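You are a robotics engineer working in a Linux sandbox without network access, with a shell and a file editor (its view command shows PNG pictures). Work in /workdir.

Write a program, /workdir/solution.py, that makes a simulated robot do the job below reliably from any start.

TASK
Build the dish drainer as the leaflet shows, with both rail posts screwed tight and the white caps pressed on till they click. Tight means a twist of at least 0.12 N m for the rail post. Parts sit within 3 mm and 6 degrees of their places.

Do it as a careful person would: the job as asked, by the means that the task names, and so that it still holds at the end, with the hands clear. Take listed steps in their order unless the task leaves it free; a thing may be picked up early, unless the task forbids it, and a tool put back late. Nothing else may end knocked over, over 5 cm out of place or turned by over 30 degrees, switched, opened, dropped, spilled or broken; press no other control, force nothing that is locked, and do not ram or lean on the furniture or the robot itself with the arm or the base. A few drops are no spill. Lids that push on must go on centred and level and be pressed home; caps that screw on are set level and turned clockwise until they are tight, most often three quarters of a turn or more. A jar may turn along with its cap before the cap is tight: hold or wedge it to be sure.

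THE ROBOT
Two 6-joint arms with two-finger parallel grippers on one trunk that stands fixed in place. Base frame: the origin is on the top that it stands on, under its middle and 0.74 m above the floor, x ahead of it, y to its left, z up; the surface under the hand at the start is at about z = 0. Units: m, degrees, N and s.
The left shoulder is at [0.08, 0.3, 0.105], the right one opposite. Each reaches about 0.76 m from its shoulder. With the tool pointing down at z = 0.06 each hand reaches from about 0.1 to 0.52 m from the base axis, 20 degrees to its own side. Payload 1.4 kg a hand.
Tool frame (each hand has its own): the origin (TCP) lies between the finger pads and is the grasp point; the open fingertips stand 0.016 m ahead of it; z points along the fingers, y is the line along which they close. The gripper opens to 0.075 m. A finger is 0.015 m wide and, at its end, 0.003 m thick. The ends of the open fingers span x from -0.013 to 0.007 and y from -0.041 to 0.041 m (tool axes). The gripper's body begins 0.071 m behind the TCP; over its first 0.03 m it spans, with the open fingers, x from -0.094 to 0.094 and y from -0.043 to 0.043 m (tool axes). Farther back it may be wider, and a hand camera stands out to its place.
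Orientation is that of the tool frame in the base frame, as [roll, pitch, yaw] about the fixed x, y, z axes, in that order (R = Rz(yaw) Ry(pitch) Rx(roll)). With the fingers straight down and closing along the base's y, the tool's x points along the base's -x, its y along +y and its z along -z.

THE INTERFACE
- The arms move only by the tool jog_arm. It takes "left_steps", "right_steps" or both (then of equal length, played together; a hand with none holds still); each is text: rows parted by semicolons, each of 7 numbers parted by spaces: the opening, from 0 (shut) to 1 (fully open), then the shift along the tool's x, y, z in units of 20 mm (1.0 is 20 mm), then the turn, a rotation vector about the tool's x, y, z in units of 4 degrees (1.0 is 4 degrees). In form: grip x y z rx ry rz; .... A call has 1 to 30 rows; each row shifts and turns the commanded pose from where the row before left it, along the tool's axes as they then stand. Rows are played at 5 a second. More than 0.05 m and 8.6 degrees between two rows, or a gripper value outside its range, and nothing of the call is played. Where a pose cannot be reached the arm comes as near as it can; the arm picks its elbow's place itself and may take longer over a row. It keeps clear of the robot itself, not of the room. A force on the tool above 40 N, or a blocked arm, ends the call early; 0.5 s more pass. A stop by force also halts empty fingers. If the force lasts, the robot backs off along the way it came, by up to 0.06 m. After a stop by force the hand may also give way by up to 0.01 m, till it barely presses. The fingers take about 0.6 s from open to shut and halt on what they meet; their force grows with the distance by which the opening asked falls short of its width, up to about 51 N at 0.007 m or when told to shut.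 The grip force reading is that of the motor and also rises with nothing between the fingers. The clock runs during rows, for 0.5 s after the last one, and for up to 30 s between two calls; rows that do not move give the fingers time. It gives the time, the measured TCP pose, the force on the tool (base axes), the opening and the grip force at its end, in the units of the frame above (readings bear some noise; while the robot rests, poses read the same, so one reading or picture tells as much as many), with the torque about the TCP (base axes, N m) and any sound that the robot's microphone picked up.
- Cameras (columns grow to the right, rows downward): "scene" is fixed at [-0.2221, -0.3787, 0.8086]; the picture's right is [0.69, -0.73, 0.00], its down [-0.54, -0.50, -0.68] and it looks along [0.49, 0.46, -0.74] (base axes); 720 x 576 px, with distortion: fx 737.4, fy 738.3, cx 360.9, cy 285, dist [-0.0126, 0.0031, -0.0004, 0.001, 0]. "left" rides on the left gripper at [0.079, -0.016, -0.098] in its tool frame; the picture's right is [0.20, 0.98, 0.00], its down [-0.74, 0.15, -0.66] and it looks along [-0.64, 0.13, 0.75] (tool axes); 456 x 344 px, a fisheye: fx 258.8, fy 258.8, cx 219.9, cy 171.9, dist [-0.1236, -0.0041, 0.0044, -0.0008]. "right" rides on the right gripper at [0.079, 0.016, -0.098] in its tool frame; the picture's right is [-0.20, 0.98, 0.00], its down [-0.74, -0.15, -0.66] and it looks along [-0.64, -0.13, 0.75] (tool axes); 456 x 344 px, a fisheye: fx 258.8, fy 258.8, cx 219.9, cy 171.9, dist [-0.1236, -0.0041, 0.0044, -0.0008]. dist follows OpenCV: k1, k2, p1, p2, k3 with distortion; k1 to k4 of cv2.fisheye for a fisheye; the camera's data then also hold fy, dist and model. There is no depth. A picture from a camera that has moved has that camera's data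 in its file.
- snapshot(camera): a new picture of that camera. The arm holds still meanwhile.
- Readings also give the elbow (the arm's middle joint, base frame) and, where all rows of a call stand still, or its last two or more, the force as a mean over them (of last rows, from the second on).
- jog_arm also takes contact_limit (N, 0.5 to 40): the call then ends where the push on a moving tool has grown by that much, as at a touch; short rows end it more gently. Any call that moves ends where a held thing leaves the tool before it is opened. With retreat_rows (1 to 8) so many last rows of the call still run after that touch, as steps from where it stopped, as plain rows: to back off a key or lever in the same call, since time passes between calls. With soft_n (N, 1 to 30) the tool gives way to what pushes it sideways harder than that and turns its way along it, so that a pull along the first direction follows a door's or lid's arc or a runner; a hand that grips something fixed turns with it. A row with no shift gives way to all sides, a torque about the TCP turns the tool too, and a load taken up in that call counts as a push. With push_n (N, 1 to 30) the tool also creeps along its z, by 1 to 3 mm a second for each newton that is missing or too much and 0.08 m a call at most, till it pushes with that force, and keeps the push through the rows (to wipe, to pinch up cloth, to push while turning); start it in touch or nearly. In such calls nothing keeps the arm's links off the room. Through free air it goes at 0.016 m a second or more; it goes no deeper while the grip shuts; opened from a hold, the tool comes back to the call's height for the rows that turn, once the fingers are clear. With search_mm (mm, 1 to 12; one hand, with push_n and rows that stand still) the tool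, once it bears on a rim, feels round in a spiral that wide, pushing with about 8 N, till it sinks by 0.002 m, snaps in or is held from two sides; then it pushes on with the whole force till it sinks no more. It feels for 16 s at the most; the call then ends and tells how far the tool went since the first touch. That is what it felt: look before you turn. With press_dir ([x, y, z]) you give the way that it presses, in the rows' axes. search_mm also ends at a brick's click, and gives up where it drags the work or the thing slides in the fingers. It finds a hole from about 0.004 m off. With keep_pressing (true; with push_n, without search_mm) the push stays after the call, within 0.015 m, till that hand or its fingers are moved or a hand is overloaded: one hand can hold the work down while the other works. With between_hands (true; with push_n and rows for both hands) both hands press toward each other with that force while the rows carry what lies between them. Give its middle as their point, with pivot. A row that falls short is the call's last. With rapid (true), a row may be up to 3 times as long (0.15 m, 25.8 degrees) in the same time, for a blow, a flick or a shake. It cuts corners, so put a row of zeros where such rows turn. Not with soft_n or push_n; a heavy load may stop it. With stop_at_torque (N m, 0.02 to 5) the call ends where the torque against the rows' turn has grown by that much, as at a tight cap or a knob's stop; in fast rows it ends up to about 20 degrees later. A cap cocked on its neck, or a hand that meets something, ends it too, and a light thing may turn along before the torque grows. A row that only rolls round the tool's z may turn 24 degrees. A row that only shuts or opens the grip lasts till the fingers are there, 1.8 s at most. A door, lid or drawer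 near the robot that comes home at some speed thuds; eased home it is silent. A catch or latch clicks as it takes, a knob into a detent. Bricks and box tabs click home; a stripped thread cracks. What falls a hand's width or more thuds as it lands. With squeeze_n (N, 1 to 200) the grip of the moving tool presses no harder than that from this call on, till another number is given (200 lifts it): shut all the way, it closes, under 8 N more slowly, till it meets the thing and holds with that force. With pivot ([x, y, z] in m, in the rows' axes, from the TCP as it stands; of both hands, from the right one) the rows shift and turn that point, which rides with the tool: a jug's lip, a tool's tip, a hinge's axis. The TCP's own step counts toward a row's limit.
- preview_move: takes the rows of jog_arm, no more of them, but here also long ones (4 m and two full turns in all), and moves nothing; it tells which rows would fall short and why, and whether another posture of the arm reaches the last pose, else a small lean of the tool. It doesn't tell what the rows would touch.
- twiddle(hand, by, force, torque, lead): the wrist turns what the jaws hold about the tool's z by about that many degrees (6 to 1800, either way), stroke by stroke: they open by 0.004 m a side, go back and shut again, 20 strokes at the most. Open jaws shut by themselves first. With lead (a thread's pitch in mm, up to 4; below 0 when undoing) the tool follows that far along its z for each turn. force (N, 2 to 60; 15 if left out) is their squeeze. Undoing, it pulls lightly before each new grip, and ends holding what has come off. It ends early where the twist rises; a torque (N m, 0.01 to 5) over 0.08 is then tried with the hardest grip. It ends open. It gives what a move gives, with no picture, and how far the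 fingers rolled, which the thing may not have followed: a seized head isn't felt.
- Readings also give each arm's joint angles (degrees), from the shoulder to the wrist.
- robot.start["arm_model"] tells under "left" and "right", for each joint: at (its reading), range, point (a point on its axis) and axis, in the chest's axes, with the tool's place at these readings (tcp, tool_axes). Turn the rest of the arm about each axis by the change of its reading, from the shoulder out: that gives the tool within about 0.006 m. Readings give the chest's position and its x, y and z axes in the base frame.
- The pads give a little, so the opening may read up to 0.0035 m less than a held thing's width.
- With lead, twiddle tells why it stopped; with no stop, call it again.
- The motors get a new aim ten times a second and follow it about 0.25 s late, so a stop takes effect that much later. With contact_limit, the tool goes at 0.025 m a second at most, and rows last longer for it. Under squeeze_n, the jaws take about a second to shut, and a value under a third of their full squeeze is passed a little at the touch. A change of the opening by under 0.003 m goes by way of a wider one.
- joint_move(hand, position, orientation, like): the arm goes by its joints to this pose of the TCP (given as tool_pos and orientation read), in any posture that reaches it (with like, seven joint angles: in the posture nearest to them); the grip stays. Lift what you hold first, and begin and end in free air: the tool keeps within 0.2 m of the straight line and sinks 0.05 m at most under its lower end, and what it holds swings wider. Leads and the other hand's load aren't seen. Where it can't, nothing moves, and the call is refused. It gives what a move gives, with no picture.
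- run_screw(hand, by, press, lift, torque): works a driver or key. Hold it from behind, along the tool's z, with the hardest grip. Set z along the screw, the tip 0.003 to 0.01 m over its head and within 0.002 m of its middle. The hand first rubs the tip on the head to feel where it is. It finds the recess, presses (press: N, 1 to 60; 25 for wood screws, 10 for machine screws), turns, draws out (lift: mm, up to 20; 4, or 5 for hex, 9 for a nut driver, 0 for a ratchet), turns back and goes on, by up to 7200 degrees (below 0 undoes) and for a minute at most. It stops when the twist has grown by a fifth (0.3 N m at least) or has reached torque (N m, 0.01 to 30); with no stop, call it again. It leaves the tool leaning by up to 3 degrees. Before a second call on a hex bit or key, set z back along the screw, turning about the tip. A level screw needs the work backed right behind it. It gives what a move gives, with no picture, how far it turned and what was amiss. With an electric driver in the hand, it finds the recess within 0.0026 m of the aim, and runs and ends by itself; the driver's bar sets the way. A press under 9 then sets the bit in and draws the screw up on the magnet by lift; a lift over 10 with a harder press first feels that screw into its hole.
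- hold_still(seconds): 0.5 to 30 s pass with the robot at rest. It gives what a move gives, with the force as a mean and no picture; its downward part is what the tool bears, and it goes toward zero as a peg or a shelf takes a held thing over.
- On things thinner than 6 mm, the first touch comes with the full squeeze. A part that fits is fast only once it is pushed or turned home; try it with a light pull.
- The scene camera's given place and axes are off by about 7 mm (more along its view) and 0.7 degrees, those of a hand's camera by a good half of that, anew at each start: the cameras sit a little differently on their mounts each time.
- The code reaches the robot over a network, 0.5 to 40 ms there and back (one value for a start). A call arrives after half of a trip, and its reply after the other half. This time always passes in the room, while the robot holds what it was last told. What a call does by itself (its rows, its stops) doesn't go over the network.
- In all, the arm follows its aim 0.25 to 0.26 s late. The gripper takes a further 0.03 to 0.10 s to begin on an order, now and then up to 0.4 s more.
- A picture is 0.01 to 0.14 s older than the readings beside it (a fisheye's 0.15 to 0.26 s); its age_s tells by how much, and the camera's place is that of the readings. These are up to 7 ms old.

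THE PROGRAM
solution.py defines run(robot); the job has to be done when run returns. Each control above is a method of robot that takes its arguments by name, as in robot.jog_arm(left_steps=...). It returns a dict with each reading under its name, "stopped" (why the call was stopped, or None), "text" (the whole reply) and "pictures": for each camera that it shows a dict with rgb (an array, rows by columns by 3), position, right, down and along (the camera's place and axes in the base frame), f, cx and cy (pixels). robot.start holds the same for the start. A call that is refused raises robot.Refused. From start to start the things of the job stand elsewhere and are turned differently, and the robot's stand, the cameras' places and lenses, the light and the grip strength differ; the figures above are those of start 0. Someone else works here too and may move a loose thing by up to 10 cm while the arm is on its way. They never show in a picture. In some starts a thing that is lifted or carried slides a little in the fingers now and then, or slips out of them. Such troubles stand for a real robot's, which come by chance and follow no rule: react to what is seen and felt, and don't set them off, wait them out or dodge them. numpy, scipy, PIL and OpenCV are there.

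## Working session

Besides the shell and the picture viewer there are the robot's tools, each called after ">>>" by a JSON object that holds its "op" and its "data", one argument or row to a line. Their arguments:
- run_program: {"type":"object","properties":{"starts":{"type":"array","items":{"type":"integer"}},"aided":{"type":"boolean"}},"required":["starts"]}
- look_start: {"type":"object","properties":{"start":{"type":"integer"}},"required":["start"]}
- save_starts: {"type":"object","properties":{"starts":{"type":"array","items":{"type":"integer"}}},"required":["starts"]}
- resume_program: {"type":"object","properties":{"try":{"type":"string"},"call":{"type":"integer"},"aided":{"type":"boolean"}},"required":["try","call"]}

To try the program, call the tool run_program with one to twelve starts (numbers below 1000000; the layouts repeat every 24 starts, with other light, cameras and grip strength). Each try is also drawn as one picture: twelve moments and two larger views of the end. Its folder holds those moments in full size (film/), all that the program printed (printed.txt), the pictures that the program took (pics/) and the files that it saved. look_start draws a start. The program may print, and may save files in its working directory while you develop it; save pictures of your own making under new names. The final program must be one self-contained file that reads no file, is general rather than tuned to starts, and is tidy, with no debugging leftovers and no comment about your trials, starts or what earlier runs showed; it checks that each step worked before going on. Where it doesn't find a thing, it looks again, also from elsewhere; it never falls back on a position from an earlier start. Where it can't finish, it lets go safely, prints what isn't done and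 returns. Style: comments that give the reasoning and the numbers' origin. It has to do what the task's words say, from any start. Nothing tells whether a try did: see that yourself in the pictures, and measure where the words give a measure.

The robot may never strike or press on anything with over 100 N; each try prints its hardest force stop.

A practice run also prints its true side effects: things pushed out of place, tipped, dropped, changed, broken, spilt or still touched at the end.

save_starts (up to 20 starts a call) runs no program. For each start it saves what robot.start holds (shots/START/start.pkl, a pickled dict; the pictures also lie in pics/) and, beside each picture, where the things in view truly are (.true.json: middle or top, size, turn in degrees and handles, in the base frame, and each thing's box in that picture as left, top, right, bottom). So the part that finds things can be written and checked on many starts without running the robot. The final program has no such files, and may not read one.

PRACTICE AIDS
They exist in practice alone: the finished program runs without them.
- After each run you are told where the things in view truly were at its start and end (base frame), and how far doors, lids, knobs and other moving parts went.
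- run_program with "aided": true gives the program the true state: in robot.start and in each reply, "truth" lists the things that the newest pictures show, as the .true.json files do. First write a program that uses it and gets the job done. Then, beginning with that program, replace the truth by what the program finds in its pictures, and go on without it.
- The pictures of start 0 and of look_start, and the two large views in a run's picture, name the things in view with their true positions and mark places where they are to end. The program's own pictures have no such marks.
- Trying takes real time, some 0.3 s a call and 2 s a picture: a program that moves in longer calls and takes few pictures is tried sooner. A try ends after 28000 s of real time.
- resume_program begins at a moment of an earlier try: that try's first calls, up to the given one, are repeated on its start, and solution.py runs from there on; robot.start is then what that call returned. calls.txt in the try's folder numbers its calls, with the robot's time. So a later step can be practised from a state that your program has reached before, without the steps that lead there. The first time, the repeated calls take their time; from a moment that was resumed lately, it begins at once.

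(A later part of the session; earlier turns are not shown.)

View /workdir/v/m0.png

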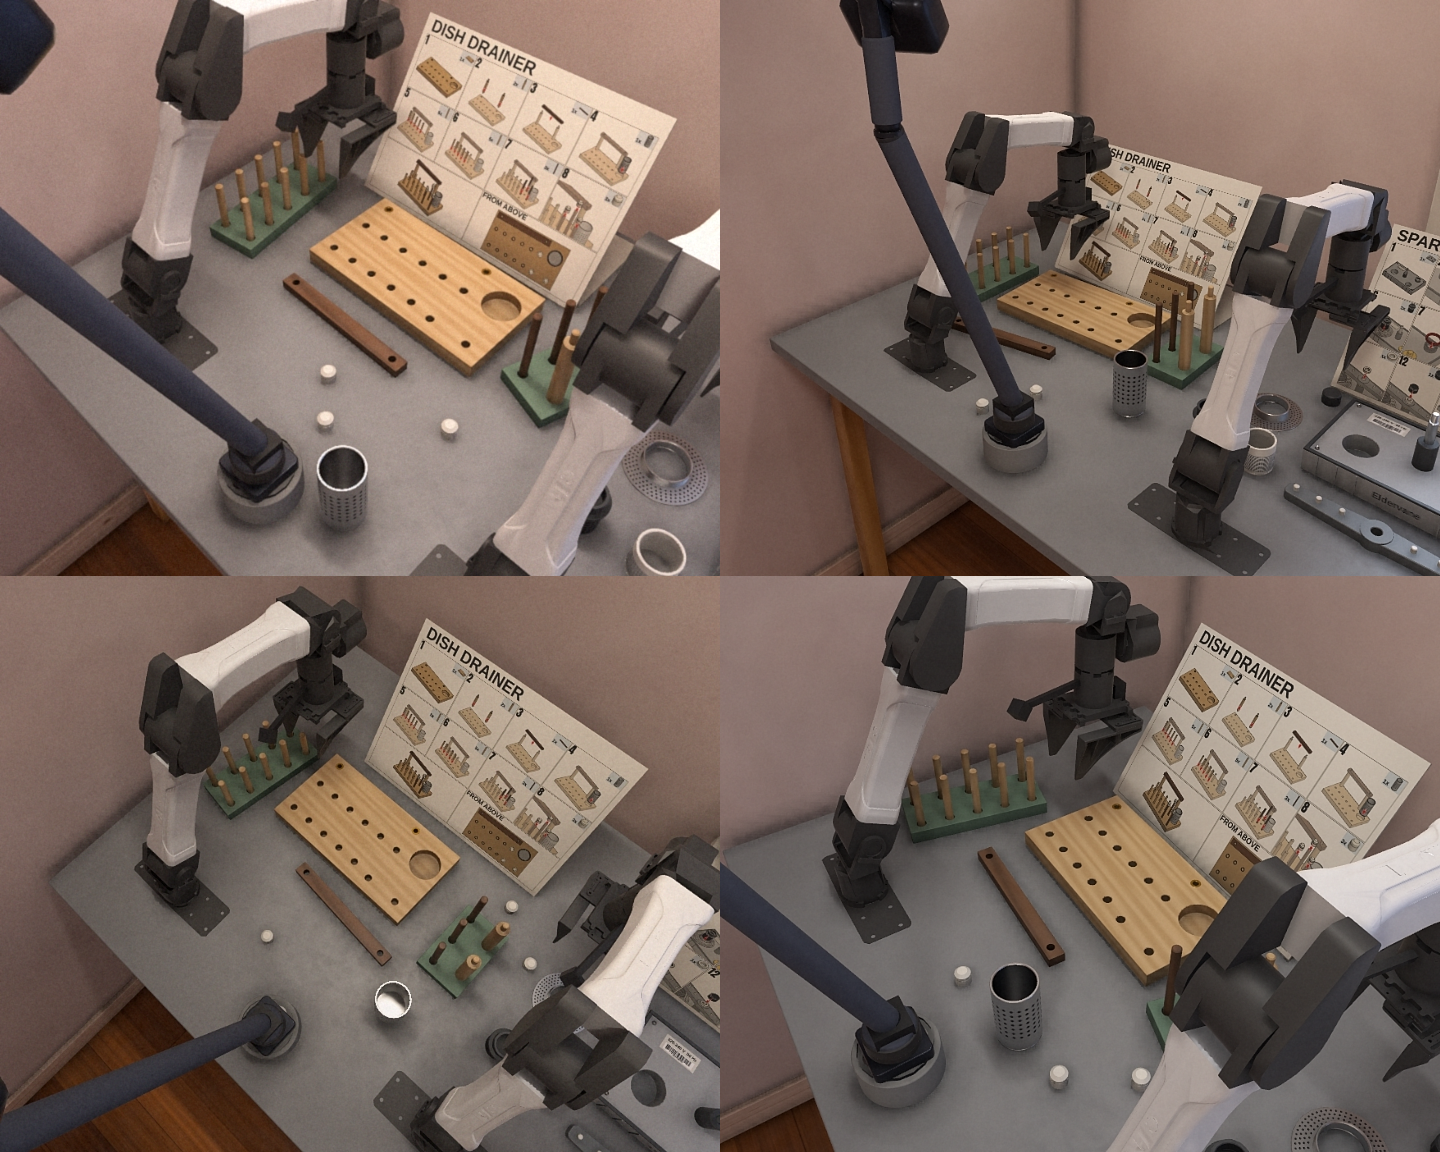

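```bash
cd /workdir; python3 -c "
import json,pickle
S=[i for i in range(24) if i not in (18,21)]
for i in S[18:]:
    T={}
    for c in ['scene','left','right']:
        for t in json.load(open(f'shots/{i}/pics/000_{c}.true.json'))['things']:
            T[(t['name'],tuple(t.get('centre',t.get('top'))))]=t
    print(i, end=' ')
    seen=set()
    for (n,c),t in T.items():
        if n in seen and n in ('plate peg','glass peg','rail post'): continue
        seen.add(n)
        print(n[:5],c[:2],t['yaw'],end='; ')
    print()
names={}
for i in S:
    for c in ['scene','left','right']:
        for t in json.load(open(f'shots/{i}/pics/000_{c}.true.json'))['things']:
            names[t['name']]=t
for t in names.values(): print(t)
import cv2, numpy as np
ims=[cv2.resize(cv2.imread(f'shots/{i}/pics/000_scene.png'),None,fx=0.7,fy=0.7,interpolation=cv2.INTER_AREA) for i in S[12:]]
ims+=[ims[0]*0]*2
cv2.imwrite(f'v/m0.png',np.vstack([np.hstack(ims[3*k:3*k+3]) for k in range(4)]))
"
```

```text
19 drain (0.344, 0.115) -85.0; plate (0.241, 0.374) -81.0; glass (0.428, -0.133) -127.0; cloth (0.207, 0.085) -88.0; cutle (0.193, -0.142) -136.0; peg c (0.242, -0.226) 32.0; 
20 drain (0.302, 0.064) -97.0; plate (0.267, 0.387) -100.0; glass (-0.13, -0.231) 104.0; cloth (0.158, 0.083) -88.0; cutle (0.049, -0.112) -7.0; 
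22 drain (0.373, 0.025) 87.0; plate (0.185, 0.336) -73.0; glass (0.315, -0.191) -102.0; cloth (0.239, 0.1) -84.0; cutle (0.143, -0.114) 140.0; 
23 drain (0.364, 0.119) 91.0; plate (0.326, 0.41) -92.0; glass (0.279, -0.135) -105.0; cloth (0.136, 0.113) -74.0; cutle (0.165, -0.196) -66.0; 
{'name': 'drainer base', 'centre': [0.364, 0.119, 0.014], 'size': [0.32, 0.17, 0.028], 'yaw': 91.0, 'tilt': 0, 'foot_top_z': [0.0, 0.028], 'box': [351, -42, 464, 132]}
{'name': 'plate peg', 'centre': [0.503, 0.349, 0.054], 'size': [0.012, 0.012, 0.095], 'yaw': -92.0, 'tilt': 0, 'foot_top_z': [0.006, 0.101]}
{'name': 'glass peg', 'centre': [0.375, -0.16, 0.074], 'size': [0.012, 0.012, 0.135], 'yaw': -105.0, 'tilt': 0, 'foot_top_z': [0.006, 0.141], 'box': [392, 74, 445, 125]}
{'name': 'cloth rail', 'centre': [0.136, 0.113, 0.008], 'size': [0.236, 0.024, 0.016], 'yaw': -74.0, 'tilt': 0, 'foot_top_z': [0.0, 0.016]}
{'name': 'cutlery cup', 'centre': [0.165, -0.196, 0.05], 'size': [0.056, 0.056, 0.1], 'yaw': -66.0, 'tilt': 0, 'foot_top_z': [0.0, 0.1]}
{'name': 'peg cap', 'centre': [0.242, -0.226, 0.011], 'size': [0.021, 0.021, 0.021], 'yaw': 32.0, 'tilt': 0, 'foot_top_z': [0.0, 0.021], 'box': [259, -69, 299, -45]}
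```

View /workdir/v/m0.png

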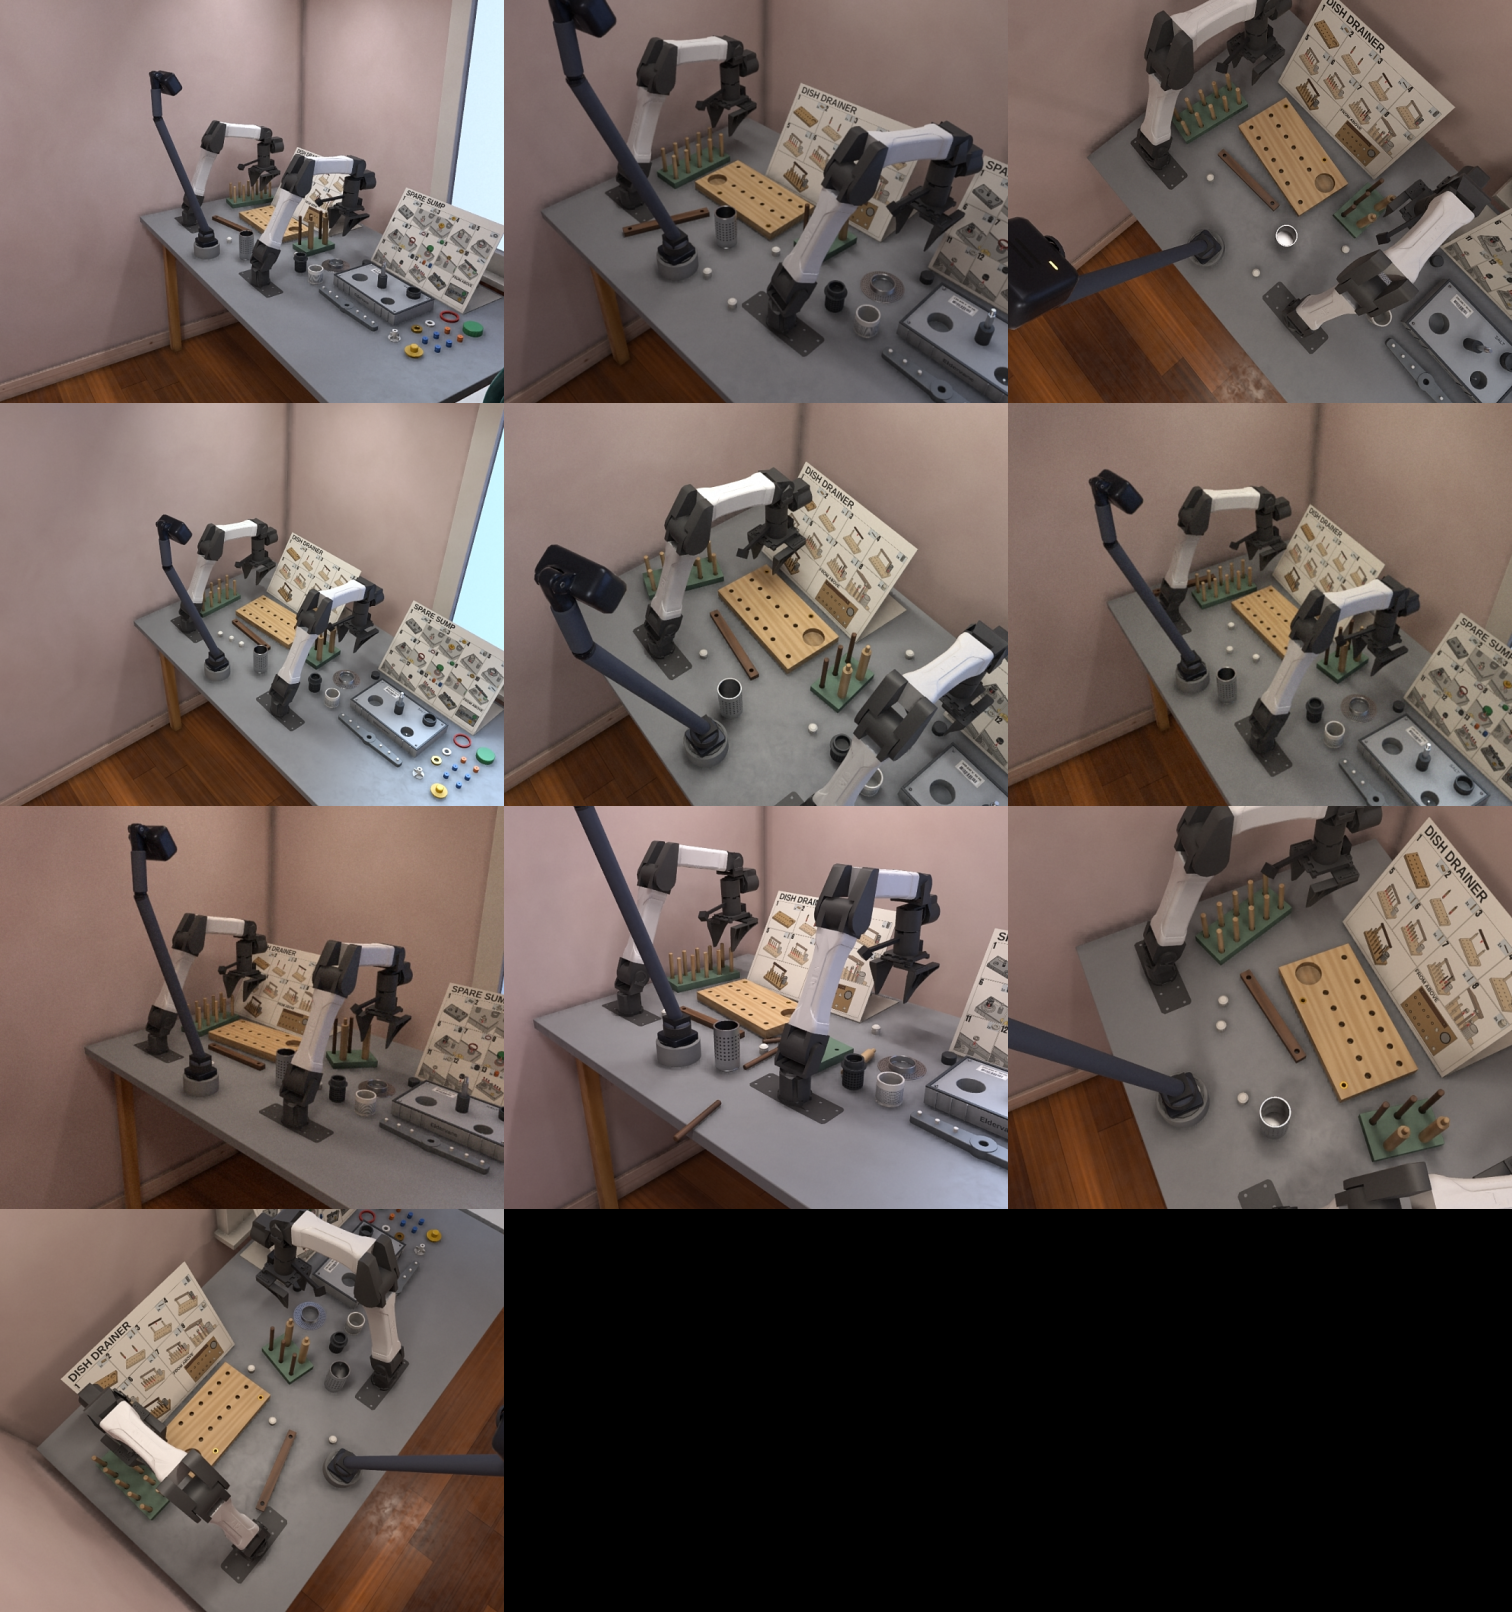

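```bash
cd /workdir; cat > kin.py <<'EOF'
import numpy as np, pickle
from scipy.spatial.transform import Rotation as Rot
from scipy.optimize import least_squares
class Kin:
    def __init__(s,m,chest):
        s.at=np.array(m['at']);s.rng=np.array(m['range']);s.pt=np.array(m['point'])+chest;s.ax=np.array(m['axis'])
        s.tcp=np.array(m['tcp'])+chest;s.R0=np.array(m['tool_axes']).T
        s.idx=[0,1,3,4,5,6]
    def fk(s,q,all=False):
        R=np.eye(3);t=np.zeros(3);P=[];A=[]
        for i in s.idx:
            a=s.ax[i]/np.linalg.norm(s.ax[i])
            P.append(R@s.pt[i]+t);A.append(R@a)
            Ri=Rot.from_rotvec(a*np.radians(q[i]-s.at[i])).as_matrix()
            t=t+R@(s.pt[i]-Ri@s.pt[i]);R=R@Ri
        if all: return R@s.tcp+t,R@s.R0,np.array(P),np.array(A)
        return R@s.tcp+t,R@s.R0
    def ik(s,p,R,q0=None):
        q=np.array(s.at if q0 is None else q0,float)
        for it in range(60):
            pp,RR,P,A=s.fk(q,True)
            e=np.r_[p-pp,0.2*Rot.from_matrix(R@RR.T).as_rotvec()]
            if np.linalg.norm(e)<1e-5:break
            J=np.vstack([np.cross(A,pp-P).T,0.2*A.T])
            d=np.linalg.solve(J.T@J+1e-5*np.eye(6),J.T@e)
            d*=min(1,0.3/np.abs(d).max())
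            q[s.idx]+=np.degrees(d)
        return q,np.linalg.norm(e)
def down(yaw=0,pitch=0):
    return Rot.from_euler('z',yaw,degrees=True).as_matrix()@Rot.from_euler('y',-pitch,degrees=True).as_matrix()@np.diag([-1.,1,-1])
if __name__=='__main__':
    d=pickle.load(open('shots/0/start.pkl','rb'))
    k=Kin(d['arm_model']['left'],np.array(d['chest position']))
    print(k.fk(k.at))
    np.set_printoptions(precision=0,suppress=True,linewidth=200)
    for pitch in (0,30,60,90):
      print('pitch',pitch)
      print('     ',' '.join('%14.2f'%r for r in np.arange(0.1,0.66,0.05)))
      for z in np.arange(0.0,0.4,0.04):
        row=[]
        for r in np.arange(0.1,0.66,0.05):
            q,e=k.ik(np.array([0.06+r,0.3,z]),down(0,pitch))
            ok=e<1e-3 and all(q>=k.rng[:,0]-1e-6) and all(q<=k.rng[:,1]+1e-6)
            row.append(('%4.0f%4.0f%4.0f %s'%(q[1],q[3],q[4],' ' if ok else 'X')) if e<1e-3 else ' '*13+'-')
        print('%.2f '%z,' '.join(row))
EOF
python3 kin.py; python3 -c "
import pickle
for i in range(24):
    try: d=pickle.load(open(f'/workdir/shots/{i}/start.pkl','rb'))
    except: continue
    p=d['pictures']
    print(i,d['left_tool_pos'],d['right_tool_pos'],d['chest position'],d['arm_model']['left']['point'][0],p['scene']['position'],p['scene']['f'],p['left']['f'],p['left']['cx'],p['left']['cy'],p['right']['f'],p['left']['rgb'].shape)
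"
```

```text
(array([0.3968, 0.2943, 0.1179]), array([[-1.    , -0.0045, -0.0076],
       [-0.0044,  0.9999, -0.0125],
       [ 0.0076, -0.0125, -0.9999]]))
pitch 0
                0.10           0.15           0.20           0.25           0.30           0.35           0.40           0.45           0.50           0.55           0.60           0.65
0.00   -23 152  51    -10 143  47      2 133  46     12 121  47     22 108  50     32  93  55     43  75  63     57  48  74                -              -              -              -
0.04   -27 145  63    -14 137  58     -3 127  56      8 116  56     18 103  59     29  87  64     41  68  71     58  37  85                -              -              -              -
0.08   -29 136  73    -17 129  68     -5 120  65      6 109  65     16  96  68     28  80  72     41  60  80                -              -              -              -              -
0.12   -29 127  82    -17 120  77     -6 111  75      5 101  75     16  88  77     28  71  81     43  47  90 X              -              -              -              -              -
0.16   -27 117  90 X  -16 111  86     -6 102  84      5  91  84     17  77  86     30  59  91 X   56  13 112 X              -              -              -              -              -
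0.20   -25 106  98 X  -14 100  95 X   -4  91  93 X    7  80  93 X   19  65  96 X   35  40 105 X              -              -              -              -              -              -
0.24   -21  94 107 X  -11  87 104 X   -0  78 102 X   11  65 104 X   25  46 109 X              -              -              -              -              -              -              -
0.28   -15  80 116 X   -6  72 114 X    5  62 113 X   18  45 117 X              -              -              -              -              -              -              -              -
0.32    -8  62 127 X    2  52 126 X   16  35 129 X              -              -              -              -              -              -              -              -              -
0.36     6  31 144 X              -              -              -              -              -              -              -              -              -              -              -
pitch 30
                0.10           0.15           0.20           0.25           0.30           0.35           0.40           0.45           0.50           0.55           0.60           0.65
0.00   -72 166  56    -49 164  35    -30 158  22    -15 150  15     -3 140  13      8 129  14     18 116  16     27 102  21     37  86  27     49  65  36     70  26  54                -
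0.04   -68 156  62    -51 155  46    -34 150  34    -20 143  27     -8 134  24      3 123  23     14 111  25     24  97  29     35  81  35     48  58  44                -              -
0.08   -64 147  67    -50 146  54    -36 142  44    -23 135  37    -11 127  34      1 117  33     11 105  34     22  91  37     34  73  43     48  48  53                -              -
0.12   -60 137  73    -48 136  62    -35 132  53    -23 126  47    -12 119  43     -1 109  42     10  97  43     21  83  46     34  64  52     53  31  66                -              -
0.16   -55 127  78    -44 126  69    -33 122  61    -22 117  56    -12 109  52     -1 100  51     10  88  52     22  72  55     36  51  63                -              -              -
0.20   -50 116  84    -40 115  76    -31 111  69    -20 106  64    -10  99  61      1  89  60     12  76  62     25  59  66     45  25  80                -              -              -
0.24   -44 104  90 X  -36 103  83    -27 100  77    -17  94  73     -7  87  70      4  76  70     16  62  72     32  38  80                -              -              -              -
0.28   -38  90  97 X  -30  89  91 X  -22  86  86    -12  80  82     -2  72  80      9  60  81     24  40  87                -              -              -              -              -
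0.32   -30  75 105 X  -23  73 100 X  -15  70  95 X   -6  63  93 X    5  52  93 X   20  32  98 X              -              -              -              -              -              -
0.36   -20  54 116 X  -13  52 111 X   -5  47 108 X    7  35 108 X              -              -              -              -              -              -              -              -
pitch 60
                0.10           0.15           0.20           0.25           0.30           0.35           0.40           0.45           0.50           0.55           0.60           0.65
0.00  -134 167  87 X -119 177  63 X  -78 182  16 X  -33 179 -25 X  -11 170 -38      1 159 -40     11 148 -39     19 136 -35     27 123 -30     35 109 -24     44  93 -17     54  74  -8  
0.04  -118 162  76 X -103 170  53 X  -76 173  23    -47 171  -4    -25 164 -19    -10 155 -25      2 145 -26     12 133 -25     21 120 -21     30 106 -16     39  90 -10     50  71  -1  
0.08  -106 155  70 X  -92 161  51 X  -73 164  29    -51 162   9    -33 157  -4    -17 149 -12     -5 140 -15      6 129 -15     16 116 -12     26 103  -8     36  86  -2     48  66   6  
0.12   -95 147  68 X  -84 152  51    -69 155  34    -52 153  19    -36 149   7    -22 142  -0     -9 133  -4      2 123  -5     12 111  -3     23  97   0     34  81   6     47  59  14  
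0.16   -86 139  68    -77 143  53    -64 145  39    -51 144  27    -37 140  17    -24 134  10    -12 126   6     -1 116   5     10 104   6     21  91   9     33  73  14     47  49  24  
0.20   -78 129  69    -70 133  57    -60 135  45    -48 134  34    -36 131  25    -24 125  19    -13 117  15     -2 108  14      9  96  15     20  82  18     33  64  24     52  30  38  
0.24   -71 119  72    -64 123  61    -55 124  50    -45 124  41    -34 121  33    -23 115  28    -12 108  24     -1  98  23     10  87  24     21  72  27     36  50  35                -
0.28   -64 108  75    -57 112  65    -49 113  56    -40 112  48    -31 109  41    -21 104  36    -10  97  33      0  87  32     12  75  33     25  58  38     48  17  55                -
0.32   -56  96  80    -50 100  71    -43 101  62    -35 100  55    -26  97  49    -17  92  45     -7  85  42      4  74  42     16  60  44     32  35  53                -              -
0.36   -48  82  86    -43  86  77    -37  87  69    -29  86  63    -21  83  58    -12  78  54     -2  69  53      9  57  54     25  35  60                -              -              -
pitch 90
                0.10           0.15           0.20           0.25           0.30           0.35           0.40           0.45           0.50           0.55           0.60           0.65
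0.00  -178 155 113 X -190 166 114 X -208 175 123 X  117 180-208 X   74 178-162 X   52 170-132 X   45 160-114 X   44 148-102 X   45 137 -92 X   49 124 -83     54 110 -73     60  94 -64  
0.04  -165 157  98 X -172 169  94 X -182 180  92 X  -96 198 -12 X   48 184-142 X   30 173-114 X   29 162-101 X   31 150 -92 X   35 138 -83     40 125 -76     46 111 -68     53  96 -59  
0.08  -151 157  84 X -152 169  73 X -145 180  55 X  -83 190 -16 X   -6 184 -89 X    5 173 -89 X   13 162 -85     19 150 -80     26 138 -74     32 125 -68     39 111 -61     47  96 -53  
0.12  -137 155  72 X -133 166  57 X -118 175  33 X  -82 181  -9 X  -39 178 -49 X  -15 170 -65     -2 160 -68      8 149 -67     17 137 -64     25 124 -59     33 110 -53     42  94 -46  
0.16  -124 151  63 X -117 160  47 X -103 168  25 X  -78 172  -3    -50 170 -30    -28 164 -46    -12 155 -53     -0 145 -55     10 133 -53     19 121 -50     28 107 -46     38  91 -39  
0.20  -112 145  57 X -105 154  41 X  -92 160  22 X  -74 162   1    -53 161 -18    -35 156 -32    -19 149 -40     -7 140 -43      4 129 -43     14 117 -41     24 103 -37     35  87 -32  
0.24  -102 138  53 X  -95 146  39 X  -84 151  23    -69 153   6    -53 152  -9    -37 148 -21    -23 142 -28    -11 133 -32      0 123 -33     11 111 -32     21  98 -29     32  81 -24  
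0.28   -92 130  52 X  -86 137  39    -77 142  25    -65 144  11    -51 143  -1    -38 139 -11    -25 133 -18    -13 125 -22     -2 116 -24      9 104 -23     20  91 -20     31  74 -15  
0.32   -84 121  52    -78 128  40    -70 132  28    -60 133  16    -49 133   6    -37 130  -3    -25 124  -9    -14 117 -13     -3 107 -15      8  96 -14     19  82 -11     32  64  -6  
0.36   -76 112  54    -70 117  43    -63 121  32    -55 123  22    -45 122  13    -34 119   5    -24 114  -1    -13 107  -4     -2  98  -6      9  86  -5     21  71  -2     35  50   5  
0 [0.3969, 0.2944, 0.118] [0.3984, -0.2939, 0.1249] [0.0, -0.0001, 0.1048] [0.06, 0.3, -0.0409] [-0.2221 -0.3787  0.8086] 737.4 258.8 219.9 171.9 258.8 (344, 456, 3)
1 [0.398, 0.2946, 0.1189] [0.3978, -0.2949, 0.1253] [-0.0001, 0.0001, 0.1049] [0.06, 0.3, -0.0409] [-0.6144 -0.7051  0.7874] 766.1 258.8 219.9 171.9 258.8 (344, 456, 3)
2 [0.3975, 0.2936, 0.1173] [0.3982, -0.2949, 0.1248] [-0.0001, -0.0, 0.105] [0.06, 0.3, -0.0409] [ 0.0489 -0.1541  0.9558] 540.5 258.8 219.9 171.9 258.8 (344, 456, 3)
3 [0.3974, 0.294, 0.1127] [0.3974, -0.2937, 0.1251] [-0.0, 0.0001, 0.1051] [0.06, 0.3, -0.0409] [-0.0584 -0.4837  0.7557] 718.0 258.8 219.9 171.9 258.8 (344, 456, 3)
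4 [0.3972, 0.2937, 0.1181] [0.3972, -0.2948, 0.1256] [-0.0001, 0.0001, 0.105] [0.06, 0.3, -0.0409] [-0.2333 -0.6222  1.0739] 766.1 258.8 219.9 171.9 258.8 (344, 456, 3)
5 [0.3977, 0.2938, 0.1178] [0.3976, -0.2943, 0.125] [-0.0001, -0.0003, 0.1051] [0.06, 0.3, -0.0409] [-0.0778 -0.4769  0.7926] 682.1 258.8 219.9 171.9 258.8 (344, 456, 3)
6 [0.3968, 0.2936, 0.1168] [0.3981, -0.2943, 0.1247] [-0.0, -0.0, 0.1051] [0.06, 0.3, -0.0409] [ 0.0221 -0.0656  1.0335] 670.9 258.8 219.9 171.9 258.8 (344, 456, 3)
7 [0.3982, 0.2935, 0.1177] [0.3976, -0.2948, 0.125] [0.0001, -0.0001, 0.105] [0.06, 0.3, -0.0409] [-0.0289 -0.3463  0.857 ] 629.8 258.8 219.9 171.9 258.8 (344, 456, 3)
8 [0.3971, 0.295, 0.1179] [0.3981, -0.2941, 0.1248] [-0.0, -0.0002, 0.1049] [0.06, 0.3, -0.0409] [-0.2822 -0.5887  0.527 ] 685.6 258.8 219.9 171.9 258.8 (344, 456, 3)
9 [0.3967, 0.2934, 0.1166] [0.3981, -0.2942, 0.1243] [-0.0001, -0.0, 0.105] [0.06, 0.3, -0.0409] [-0.1526 -0.3748  0.8936] 766.1 258.8 219.9 171.9 258.8 (344, 456, 3)
10 [0.3975, 0.294, 0.1168] [0.3975, -0.2942, 0.1243] [-0.0, -0.0, 0.1051] [0.06, 0.3, -0.0409] [-0.2841 -0.5268  0.7204] 755.1 258.8 219.9 171.9 258.8 (344, 456, 3)
11 [0.3973, 0.2945, 0.1171] [0.397, -0.2938, 0.1248] [0.0, 0.0001, 0.105] [0.06, 0.3, -0.0409] [-0.3874 -1.0792  1.1479] 766.1 258.8 219.9 171.9 258.8 (344, 456, 3)
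12 [0.3973, 0.2946, 0.1162] [0.398, -0.2945, 0.1245] [-0.0001, 0.0001, 0.1052] [0.06, 0.3, -0.0409] [-0.7771 -1.7091  0.9399] 766.1 258.8 219.9 171.9 258.8 (344, 456, 3)
13 [0.3971, 0.2941, 0.1184] [0.3787, -0.4062, 0.1254] [-0.0001, -0.0001, 0.105] [0.06, 0.3, -0.0409] [-0.5255 -0.8318  0.9397] 766.1 258.8 219.9 171.9 258.8 (344, 456, 3)
14 [0.3976, 0.294, 0.1105] [0.3978, -0.2947, 0.1263] [-0.0003, 0.0001, 0.1049] [0.06, 0.3, -0.0409] [ 0.0591 -0.1646  1.0141] 516.6 258.8 219.9 171.9 258.8 (344, 456, 3)
15 [0.3982, 0.2938, 0.1178] [0.3981, -0.2941, 0.1255] [-0.0001, 0.0, 0.1052] [0.06, 0.3, -0.0409] [-0.8291 -1.2918  1.443 ] 766.1 258.8 219.9 171.9 258.8 (344, 456, 3)
16 [0.3972, 0.2936, 0.1177] [0.398, -0.2946, 0.1254] [0.0001, 0.0, 0.1052] [0.06, 0.3, -0.0409] [-0.2348 -0.4834  1.1723] 766.1 258.8 219.9 171.9 258.8 (344, 456, 3)
17 [0.3968, 0.2938, 0.117] [0.3981, -0.2944, 0.1246] [0.0, -0.0, 0.105] [0.06, 0.3, -0.0409] [-0.4037 -1.041   1.2003] 766.1 258.8 219.9 171.9 258.8 (344, 456, 3)
19 [0.3982, 0.2938, 0.1176] [0.3987, -0.2946, 0.1252] [-0.0, -0.0001, 0.1052] [0.06, 0.3, -0.0409] [-0.8325 -1.0728  0.7125] 766.1 258.8 219.9 171.9 258.8 (344, 456, 3)
20 [0.3972, 0.2942, 0.1203] [0.3974, -0.2954, 0.1265] [-0.0001, -0.0001, 0.105] [0.06, 0.3, -0.0409] [-0.6294 -0.9058  0.5847] 766.1 258.8 219.9 171.9 258.8 (344, 456, 3)
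22 [0.3975, 0.2936, 0.1267] [0.3754, -0.4058, 0.1282] [0.0001, 0.0001, 0.1052] [0.06, 0.3, -0.0409] [ 0.022  -0.3203  1.0076] 737.5 258.8 219.9 171.9 258.8 (344, 456, 3)
23 [0.3968, 0.2941, 0.1171] [0.3983, -0.294, 0.125] [0.0002, 0.0001, 0.1049] [0.06, 0.3, -0.0409] [0.0396 0.3134 1.0787] 567.9 258.8 219.9 171.9 258.8 (344, 456, 3)
```

```bash
cd /workdir; cat > lib0.py <<'EOF'
import numpy as np, pickle, time
from scipy.spatial.transform import Rotation as Rot
def down(yaw=0,pitch=0,roll=0):
    return (Rot.from_euler('z',yaw,degrees=True)*Rot.from_euler('y',-pitch,degrees=True)).as_matrix()@np.diag([-1.,1,-1])@Rot.from_euler('z',roll,degrees=True).as_matrix()
def rpy(R): return [float(v) for v in Rot.from_matrix(R).as_euler('xyz',degrees=True)]
def mat(o): return Rot.from_euler('xyz',o,degrees=True).as_matrix()
LOG=[]
class Bot:
    def __init__(s,robot):
        s.r=robot; s.last=robot.start
        s.cmd={h:s.pose(h) for h in('left','right')}
        s.grip={'left':1.,'right':1.}
    def pose(s,h): return np.array(s.last[h+'_tool_pos']),mat(s.last[h+'_orientation'])
    def call(s,name,**kw):
        t=time.time()
        r=getattr(s.r,name)(**kw)
        if 'left_tool_pos' in r: s.last=r
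        LOG.append((name,kw,{k:v for k,v in r.items() if k!='pictures'},list(r.get('pictures') or {}),time.time()-t,{h:s.cmd[h] for h in s.cmd}))
        return r
    def rows(s,h,p,R=None,step=0.025,astep=5,n=None):
        p0,R0=s.cmd[h]; R=R0 if R is None else R; p=np.array(p,float)
        rv=Rot.from_matrix(R0.T@R).as_rotvec()
        n=n or max(1,int(np.ceil(max(np.linalg.norm(p-p0)/step,np.degrees(np.linalg.norm(rv))/astep))))
        out=[];Rc=R0
        for i in range(n):
            d=Rc.T@(p-p0)/n
            out.append(' '.join('%.4f'%v for v in [s.grip[h],*(d/0.02),*(np.degrees(rv)/n/4)]))
            Rc=Rc@Rot.from_rotvec(rv/n).as_matrix()
        s.cmd[h]=(p,R)
        return out
    def play(s,h,rows,**kw):
        for i in range(0,len(rows),30):
            r=s.call('jog_arm',**{h+'_steps':';'.join(rows[i:i+30])},**kw)
        s.rep(h); return r
    def go(s,h,p,R=None,**kw): return s.play(h,s.rows(h,p,R),**kw)
    def jm(s,h,p,R):
        s.cmd[h]=(np.array(p,float),R)
        r=s.call('joint_move',hand=h,position=[float(v) for v in p],orientation=rpy(R)); s.rep(h); return r
    def rep(s,h):
        p,R=s.pose(h);c,C=s.cmd[h];r=s.last
        print(len(LOG),h,'t=%.1f'%r['clock'],'cmd',np.round(c,4),'err mm',np.round((p-c)*1000,1),'deg',np.round(Rot.from_matrix(R@C.T).as_rotvec(degrees=True),1),'F',r[h+'_ft_force'],'w',r[h+'_gripper_width'],r['stopped'],LOG[-1][3],'%.1fs'%LOG[-1][4])
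    def snap(s,c): return s.call('snapshot',camera=c)
    def save(s): pickle.dump(LOG,open('log.pkl','wb'))
EOF
cat lib0.py > solution.py; cat >> solution.py <<'EOF'
def run(robot):
    b=Bot(robot)
    print([a for a in dir(robot) if not a.startswith('_')])
    try:
        r=b.go('left',[0.39,0.295,0.2],down(0,15)); print(r['text']); print(r.keys())
        b.go('right',[0.39,-0.295,0.2],down(0,15))
        r=b.snap('left'); print(r['text'],r.keys()); print(r.get('truth'))
        r=b.jm('left',[0.33,0.12,0.2],down(-10,12)); print(r['text'])
        b.snap('left')
        b.go('left',[0.42,0.16,0.22],down(-5,25)); b.snap('left')
        b.go('left',[0.42,0.04,0.22],down(-15,28)); b.snap('left')
        b.go('left',[0.33,0.12,0.12],down(0,0)); b.snap('left')
        b.go('left',[0.33,0.15,0.07],down(0,0)); b.snap('left')
        p=np.array([0.33,0.15,0.10])
        b.go('left',p)
        for ax in range(3):
            for d in (1,2,4,8,7,6,4,0):
                q=p.copy();q[ax]+=d/1000
                b.go('left',q)
        b.grip['left']=0.0
        b.go('left',p); b.snap('left')
        b.grip['left']=0.4
        b.go('left',p); b.snap('left')
        b.go('left',[0.2,0.15,0.16],down(-70,0)); b.snap('left')
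        b.go('right',[0.28,-0.28,0.2],down(30,12)); b.snap('right')
        b.go('right',[0.2,-0.2,0.17],down(70,5)); b.snap('right')
        b.snap('scene')
    finally:
        b.save()
EOF
```

```text
(no output)
```

>>> {"op": "run_program", "data": {
  "starts": [0],
  "aided": true
}}

```text
start 0: the program ran to its end; ended at 38 s after 49 calls; force stops 0; side effects: none; picture: runs/003_start0/film.png
truly, at the start (base frame, m): drainer base middle [0.385, 0.076, 0.014], turned -91.0 degrees; plate peg middle [0.253, 0.38, 0.054], turned -83.0 degrees; plate peg middle [0.298, 0.385, 0.054], turned -83.0 degrees; plate peg middle [0.343, 0.391, 0.054], turned -83.0 degrees; plate peg middle [0.387, 0.397, 0.054], turned -83.0 degrees; plate peg middle [0.432, 0.403, 0.054], turned -83.0 degrees; plate peg middle [0.26, 0.326, 0.054], turned -83.0 degrees; plate peg middle [0.305, 0.332, 0.054], turned -83.0 degrees; plate peg middle [0.349, 0.338, 0.054], turned -83.0 degrees; plate peg middle [0.394, 0.343, 0.054], turned -83.0 degrees; plate peg middle [0.439, 0.349, 0.054], turned -83.0 degrees; glass peg middle [0.34, -0.137, 0.074], turned -110.0 degrees; glass peg middle [0.387, -0.154, 0.074], turned -110.0 degrees; glass peg middle [0.434, -0.171, 0.074], turned -110.0 degrees; cloth rail middle [0.245, 0.108, 0.008], turned -92.0 degrees; cutlery cup middle [0.045, -0.093, 0.05], turned 99.0 degrees
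truly, at the end (base frame, m): drainer base middle [0.385, 0.076, 0.014], turned -91.0 degrees; plate peg middle [0.253, 0.38, 0.054], turned -83.0 degrees; plate peg middle [0.298, 0.385, 0.054], turned -83.0 degrees; plate peg middle [0.343, 0.391, 0.054], turned -83.0 degrees; plate peg middle [0.387, 0.397, 0.054], turned -83.0 degrees; plate peg middle [0.432, 0.403, 0.054], turned -83.0 degrees; plate peg middle [0.26, 0.326, 0.054], turned -83.0 degrees; plate peg middle [0.305, 0.332, 0.054], turned -83.0 degrees; plate peg middle [0.349, 0.338, 0.054], turned -83.0 degrees; plate peg middle [0.394, 0.343, 0.054], turned -83.0 degrees; plate peg middle [0.439, 0.349, 0.054], turned -83.0 degrees; glass peg middle [0.34, -0.137, 0.074], turned -110.0 degrees; glass peg middle [0.387, -0.154, 0.074], turned -110.0 degrees; glass peg middle [0.434, -0.171, 0.074], turned -110.0 degrees; cloth rail middle [0.245, 0.108, 0.008], turned -92.0 degrees; cutlery cup middle [0.045, -0.093, 0.05], turned 99.0 degrees
w 0.0751 None [] 0.5s
24 left t=18.0 cmd [0.33  0.152 0.1  ] err mm [ 3.6 -0.2 -3.7] deg [ 0.9  0.3 -0. ] F [4.5, -2.4, 0.9] w 0.0751 None [] 0.6s
25 left t=18.8 cmd [0.33  0.154 0.1  ] err mm [ 2.2 -0.9 -4.4] deg [ 1.   0.4 -0. ] F [3.9, -3.2, 1.1] w 0.0751 None [] 0.7s
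26 left t=19.5 cmd [0.33  0.158 0.1  ] err mm [ 2.2 -2.3 -3.9] deg [0.9 0.4 0.1] F [3.0, -2.1, 0.9] w 0.0751 None [] 0.6s
27 left t=20.2 cmd [0.33  0.157 0.1  ] err mm [ 2.2 -1.1 -3.8] deg [0.9 0.4 0.1] F [3.9, -2.4, 1.4] w 0.0751 None [] 0.6s
28 left t=20.9 cmd [0.33  0.156 0.1  ] err mm [ 2.1 -0.3 -3.9] deg [ 0.9  0.4 -0. ] F [3.8, -2.0, 1.9] w 0.0751 None [] 0.6s
29 left t=21.6 cmd [0.33  0.154 0.1  ] err mm [ 1.4  0.9 -3.6] deg [ 0.9  0.4 -0.1] F [1.9, -1.3, 0.4] w 0.0751 None [] 1.3s
30 left t=22.3 cmd [0.33 0.15 0.1 ] err mm [ 1.   4.2 -4. ] deg [ 1.   0.5 -0.2] F [0.4, 1.7, -1.0] w 0.0751 None [] 0.6s
31 left t=23.1 cmd [0.33  0.15  0.101] err mm [ 0.9  4.1 -4.8] deg [ 1.   0.5 -0.2] F [0.3, 1.0, -1.2] w 0.0751 None [] 0.7s
32 left t=23.8 cmd [0.33  0.15  0.102] err mm [ 0.8  4.1 -5.7] deg [ 1.   0.5 -0.2] F [-1.5, 0.7, -1.6] w 0.0751 None [] 0.7s
33 left t=24.5 cmd [0.33  0.15  0.104] err mm [ 0.1  4.3 -7.3] deg [ 1.   0.6 -0.3] F [-1.4, 0.5, -2.6] w 0.0751 None [] 0.6s
34 left t=25.2 cmd [0.33  0.15  0.108] err mm [-0.7  4.7 -8.9] deg [ 1.1  0.9 -0.3] F [-0.6, 0.6, -2.6] w 0.0751 None [] 0.7s
35 left t=25.9 cmd [0.33  0.15  0.107] err mm [-1.5  4.3 -7.9] deg [ 1.2  0.9 -0.3] F [-0.8, 1.1, -2.2] w 0.0751 None [] 0.8s
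36 left t=26.6 cmd [0.33  0.15  0.106] err mm [-1.2  4.3 -6.8] deg [ 1.1  0.9 -0.3] F [0.7, 0.6, -0.9] w 0.0751 None [] 1.4s
37 left t=27.4 cmd [0.33  0.15  0.104] err mm [-1.   4.1 -4.9] deg [ 1.1  0.8 -0.3] F [1.4, -0.3, -0.6] w 0.0751 None [] 0.7s
38 left t=28.1 cmd [0.33 0.15 0.1 ] err mm [ 1.1  3.2 -1.4] deg [ 0.9  0.3 -0.3] F [1.6, -1.4, 0.5] w 0.0751 None [] 0.8s
39 left t=29.2 cmd [0.33 0.15 0.1 ] err mm [ 1.7  2.9 -1.6] deg [ 0.7  0.2 -0.3] F [1.1, -0.6, 0.2] w 0.0 None [] 0.9s
41 left t=30.3 cmd [0.33 0.15 0.1 ] err mm [ 1.7  2.8 -1.6] deg [ 0.7  0.2 -0.2] F [1.0, 0.0, 0.2] w 0.0299 None [] 0.8s
43 left t=33.9 cmd [0.2  0.15 0.16] err mm [ 4.1 -4.6 -0.2] deg [-0.5 -0.7  1.6] F [2.1, -1.8, 1.8] w 0.0299 None [] 2.8s
45 right t=35.8 cmd [ 0.28 -0.28  0.2 ] err mm [ 7.  -4.6  0. ] deg [-0.4 -0.8 -2.3] F [3.0, -0.4, 1.9] w 0.0751 None [] 1.6s
47 right t=38.1 cmd [ 0.2  -0.2   0.17] err mm [3.6 2.3 2.1] deg [ 0.9 -0.  -1.1] F [2.0, 1.3, 1.7] w 0.0751 None [] 1.8s
```

```bash
cd /workdir/runs/003_start0; ls . pics | head -70; head -c 7000 printed.txt | cut -c1-400; head -5 calls.txt | cut -c1-300
```

```text
.:
calls.txt
film
film.png
log.pkl
pics
printed.txt
solution.py

pics:
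000_left.json
000_left.png
000_right.json
000_right.png
000_scene.json
000_scene.png
003_left.json
003_left.png
005_left.json
005_left.png
008_left.json
008_left.png
010_left.json
010_left.png
012_left.json
012_left.png
014_left.json
014_left.png
045_left.json
045_left.png
047_left.json
047_left.png
050_left.json
050_left.png
052_right.json
052_right.png
054_right.json
054_right.png
055_scene.json
055_scene.png
['Refused', 'start']
1 left t=1.3 cmd [0.39  0.295 0.2  ] err mm [-2.7 -0.5 -5.5] deg [-0.6  1.5 -0. ] F [0.0, 0.6, 0.3] w 0.0751 None [] 1.3s
clock: 1.3
left_tool_pos: [0.3873, 0.2945, 0.1945]
left_orientation: [-179.4, 13.5, -179.9]
left_ft_force: [0.0, 0.6, 0.3]
left_wrist_torque: [-0.04, 0.01, -0.02]
left_gripper_width: 0.0751
left_gripper_force: 0.0
left_joint angles: [0.6, 11.6, 0.0, 75.0, 80.0, 89.6, 0.7]
left_elbow: [0.133, 0.2991, 0.3641]
right_tool_pos: [0.3985, -0.2936, 0.1249]
right_orientation: [179.3, -0.5, 179.7]
right_ft_force: [-0.5, -0.4, 0.0]
right_wrist_torque: [-0.01, -0.01, -0.01]
right_gripper_width: 0.0751
right_gripper_force: 0.0
right_joint angles: [0.6, 25.4, 0.0, 73.6, 81.6, 89.3, 0.9]
right_elbow: [0.1931, -0.2991, 0.3439]
left joints allow a turn about the tool's z of: [120.0, -120.0]
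chest position: [0.0, -0.0001, 0.1048]
chest axes: [[1.0, 0.0, 0.0], [0.0, 1.0, 0.0], [0.0, 0.0, 1.0]]
dict_keys(['stopped', 'text', 'clock', 'left_tool_pos', 'left_orientation', 'left_ft_force', 'left_wrist_torque', 'left_gripper_width', 'left_gripper_force', 'left_joint angles', 'left_elbow', 'right_tool_pos', 'right_orientation', 'right_ft_force', 'right_wrist_torque', 'right_gripper_width', 'right_gripper_force', 'right_joint angles', 'right_elbow', "left joints allow a turn about the tool's z 
2 right t=2.8 cmd [ 0.39  -0.295  0.2  ] err mm [-2.9  0.8 -5. ] deg [ 0.4  1.8 -0. ] F [2.4, -1.1, 0.7] w 0.0751 None [] 1.4s
taken dict_keys(['stopped', 'text', 'taken', 'truth', 'pictures'])
[{'name': 'drainer base', 'centre': [0.385, 0.076, 0.014], 'size': [0.32, 0.17, 0.028], 'yaw': -91.0, 'tilt': 0, 'foot_top_z': [0.0, 0.028]}, {'name': 'plate peg', 'centre': [0.253, 0.38, 0.054], 'size': [0.012, 0.012, 0.095], 'yaw': -83.0, 'tilt': 0, 'foot_top_z': [0.006, 0.101]}, {'name': 'plate peg', 'centre': [0.298, 0.385, 0.054], 'size': [0.012, 0.012, 0.095], 'yaw': -83.0, 'tilt': 0, 'foot_
4 left t=3.9 cmd [0.33 0.12 0.2 ] err mm [-2.  -1.6 -0.3] deg [-1.3  0.3 -2.4] F [-4.9, 2.6, -4.2] w 0.0751 None [] 1.1s
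clock: 3.9
left_tool_pos: [0.328, 0.1184, 0.1997]
left_orientation: [-178.6, 12.0, 167.9]
left_ft_force: [-4.9, 2.6, -4.2]
left_wrist_torque: [0.02, -0.02, -0.02]
left_gripper_width: 0.0751
left_gripper_force: 0.0
left_joint angles: [32.9, 12.3, 0.0, 72.8, 83.2, 93.0, 20.4]
left_elbow: [0.124, 0.259, 0.3631]
right_tool_pos: [0.3883, -0.2942, 0.1952]
right_orientation: [179.5, 13.4, 179.9]
right_ft_force: [3.0, -0.3, 1.0]
right_wrist_torque: [0.05, 0.08, -0.01]
right_gripper_width: 0.0751
right_gripper_force: 0.1
right_joint angles: [0.8, 12.0, 0.0, 74.3, 80.3, 89.7, 0.9]
right_elbow: [0.135, -0.299, 0.363]
chest position: [0.0, -0.0001, 0.1048]
chest axes: [[1.0, 0.0, 0.0], [0.0, 1.0, 0.0], [0.0, 0.0, 1.0]]
6 left t=5.4 cmd [0.42 0.16 0.22] err mm [-11.5  -1.7  -0.7] deg [-0.2  1.4  0.2] F [-4.0, 1.7, -3.7] w 0.0751 None [] 1.4s
8 left t=6.9 cmd [0.42 0.04 0.22] err mm [-1.8 -0.3  3.2] deg [-1.3 -0.3 -0.6] F [-4.8, 3.6, -4.8] w 0.0751 None [] 1.3s
10 left t=8.8 cmd [0.33 0.12 0.12] err mm [ 1.2  3.  -5. ] deg [ 1.6  0.6 -1. ] F [4.3, -1.5, 1.1] w 0.0751 None [] 1.6s
12 left t=9.9 cmd [0.33 0.15 0.07] err mm [-2.8  1.7 -4.4] deg [1.7 1.9 0.5] F [3.2, -2.8, 0.5] w 0.0751 None [] 1.0s
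14 left t=10.9 cmd [0.33 0.15 0.1 ] err mm [  2.9  -0.5 -10.6] deg [0.9 0.3 0.1] F [-1.1, -0.3, -1.7] w 0.0751 None [] 0.8s
15 left t=11.6 cmd [0.331 0.15  0.1  ] err mm [-1.5  1.2 -9.3] deg [1.3 1.  0.1] F [-1.1, -0.1, -3.1] w 0.0751 None [] 1.2s
16 left t=12.3 cmd [0.332 0.15  0.1  ] err mm [-2.   1.1 -8.7] deg [1.2 0.9 0.1] F [-1.2, 0.2, -2.5] w 0.0751 None [] 0.7s
17 left t=13.0 cmd [0.334 0.15  0.1  ] err mm [-2.2  0.8 -6.9] deg [ 1.1  0.7 -0. ] F [-1.9, 0.6, -1.8] w 0.0751 None [] 0.6s
18 left t=13.7 cmd [0.338 0.15  0.1  ] err mm [-2.4  1.8 -3.6] deg [0.8 0.1 0.1] F [-2.9, 0.5, -1.5] w 0.0751 None [] 0.5s
19 left t=14.4 cmd [0.337 0.15  0.1  ] err mm [-1.5  1.7 -3.5] deg [ 0.8  0.1 -0. ] F [-2.5, 1.1, -1.8] w 0.0751 None [] 0.6s
20 left t=15.2 cmd [0.336 0.15  0.1  ] err mm [-0.4  1.7 -3.4] deg [ 0.8  0.1 -0. ] F [-1.5, -0.2, -0.9] w 0.0751 None [] 0.6s
21 left t=15.9 cmd [0.334 0.15  0.1  ] err mm [ 1.6  1.6 -3.3] deg [ 0.8 -0.  -0. ] F [-0.5, 0.3, 0.4] w 0.0751 None [] 0.6s
22 left t=16.6 cmd [0.33 0.15 0.1 ] err mm [ 5.2  0.7 -3.1] deg [ 0.7 -0.  -0.1] F [3.7, -1.0, 1.8] w 0.0751 None [] 1.3s
23 left t=17.3 cmd [0.33  0.151 0.1  ] err mm [ 4.9  0.1 -3.4] deg [ 0.8  0.1 -0.1] F [3.8, -2.1, 1.6] w 0.0751 None [] 0.5s
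24 left t=18.0 cmd [0.33  0.152 0.1  ] err mm [ 3.6 -0.2 -3.7] deg [ 0.9  0.3 -0. ] F [4.5, -2.4, 0.9] w 0.0751 None [] 0.6s
25 left t=18.8 cmd [0.33  0.154 0.1  ] err mm [ 2.2 -0.9 -4.4] deg [ 1.   0.4 -0. ] F [3.9, -3.2, 1.1] w 0.0751 None [] 0.7s
26 left t=19.5 cmd [0.33  0.158 0.1  ] err mm [ 2.2 -2.3 -3.9] deg [0.9 0.4 0.1] F [3.0, -2.1, 0.9] w 0.0751 None [] 0.6s
27 left t=20.2 cmd [0.33  0.157 0.1  ] err mm [ 2.2 -1.1 -3.8] deg [0.9 0.4 0.1] F [3.9, -2.4, 1.4] w 0.0751 None [] 0.6s
28 left t=20.9 cmd [0.33  0.156 0.1  ] err mm [ 2.1 -0.3 -3.9] deg [ 0.9  0.4 -0. ] F [3
1 1.3 s jog_arm
2 2.8 s jog_arm
3 2.8 s snapshot
4 3.9 s joint_move
5 3.9 s snapshot
```

```bash
cd /workdir; cat > mont.py <<'EOF'
import cv2,sys,glob,numpy as np,os
def mont(ims,cols=3,out='v/m.png'):
    h=max(i.shape[0] for i in ims);w=max(i.shape[1] for i in ims)
    ims=[cv2.copyMakeBorder(i,0,h-i.shape[0],0,w-i.shape[1],0) for i in ims]
    while len(ims)%cols: ims.append(ims[0]*0)
    cv2.imwrite(out,np.vstack([np.hstack(ims[i:i+cols]) for i in range(0,len(ims),cols)]))
if __name__=='__main__':
    run=glob.glob('runs/%03d_*'%int(sys.argv[1]))[0]; sc=float(sys.argv[2]); cols=int(sys.argv[3])
    ims=[]
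    for a in sys.argv[4:]:
        if '-' in a: lo,hi=map(int,a.split('-'))
        else: lo=hi=int(a)
        for f in sorted(glob.glob(run+'/pics/*.png')):
            n=int(os.path.basename(f).split('_')[0])
            if lo<=n<=hi:
                im=cv2.imread(f)
                if 'scene' in f: im=cv2.resize(im,(430,344),interpolation=cv2.INTER_AREA) if sc<1.6 else cv2.resize(im,None,fx=0.6*sc,fy=0.6*sc)
                else: im=im[::-1,::-1]
                if not('scene' in f and sc>=1.6): im=cv2.resize(im,None,fx=sc,fy=sc,interpolation=cv2.INTER_CUBIC if sc>1 else cv2.INTER_AREA)
                cv2.putText(im,os.path.basename(f)[:-4],(3,14),0,0.5,(0,255,255),1)
                ims.append(im)
    mont(ims,cols)
EOF
python3 mont.py 3 1.15 3 1-60
```

```text
(no output)
```

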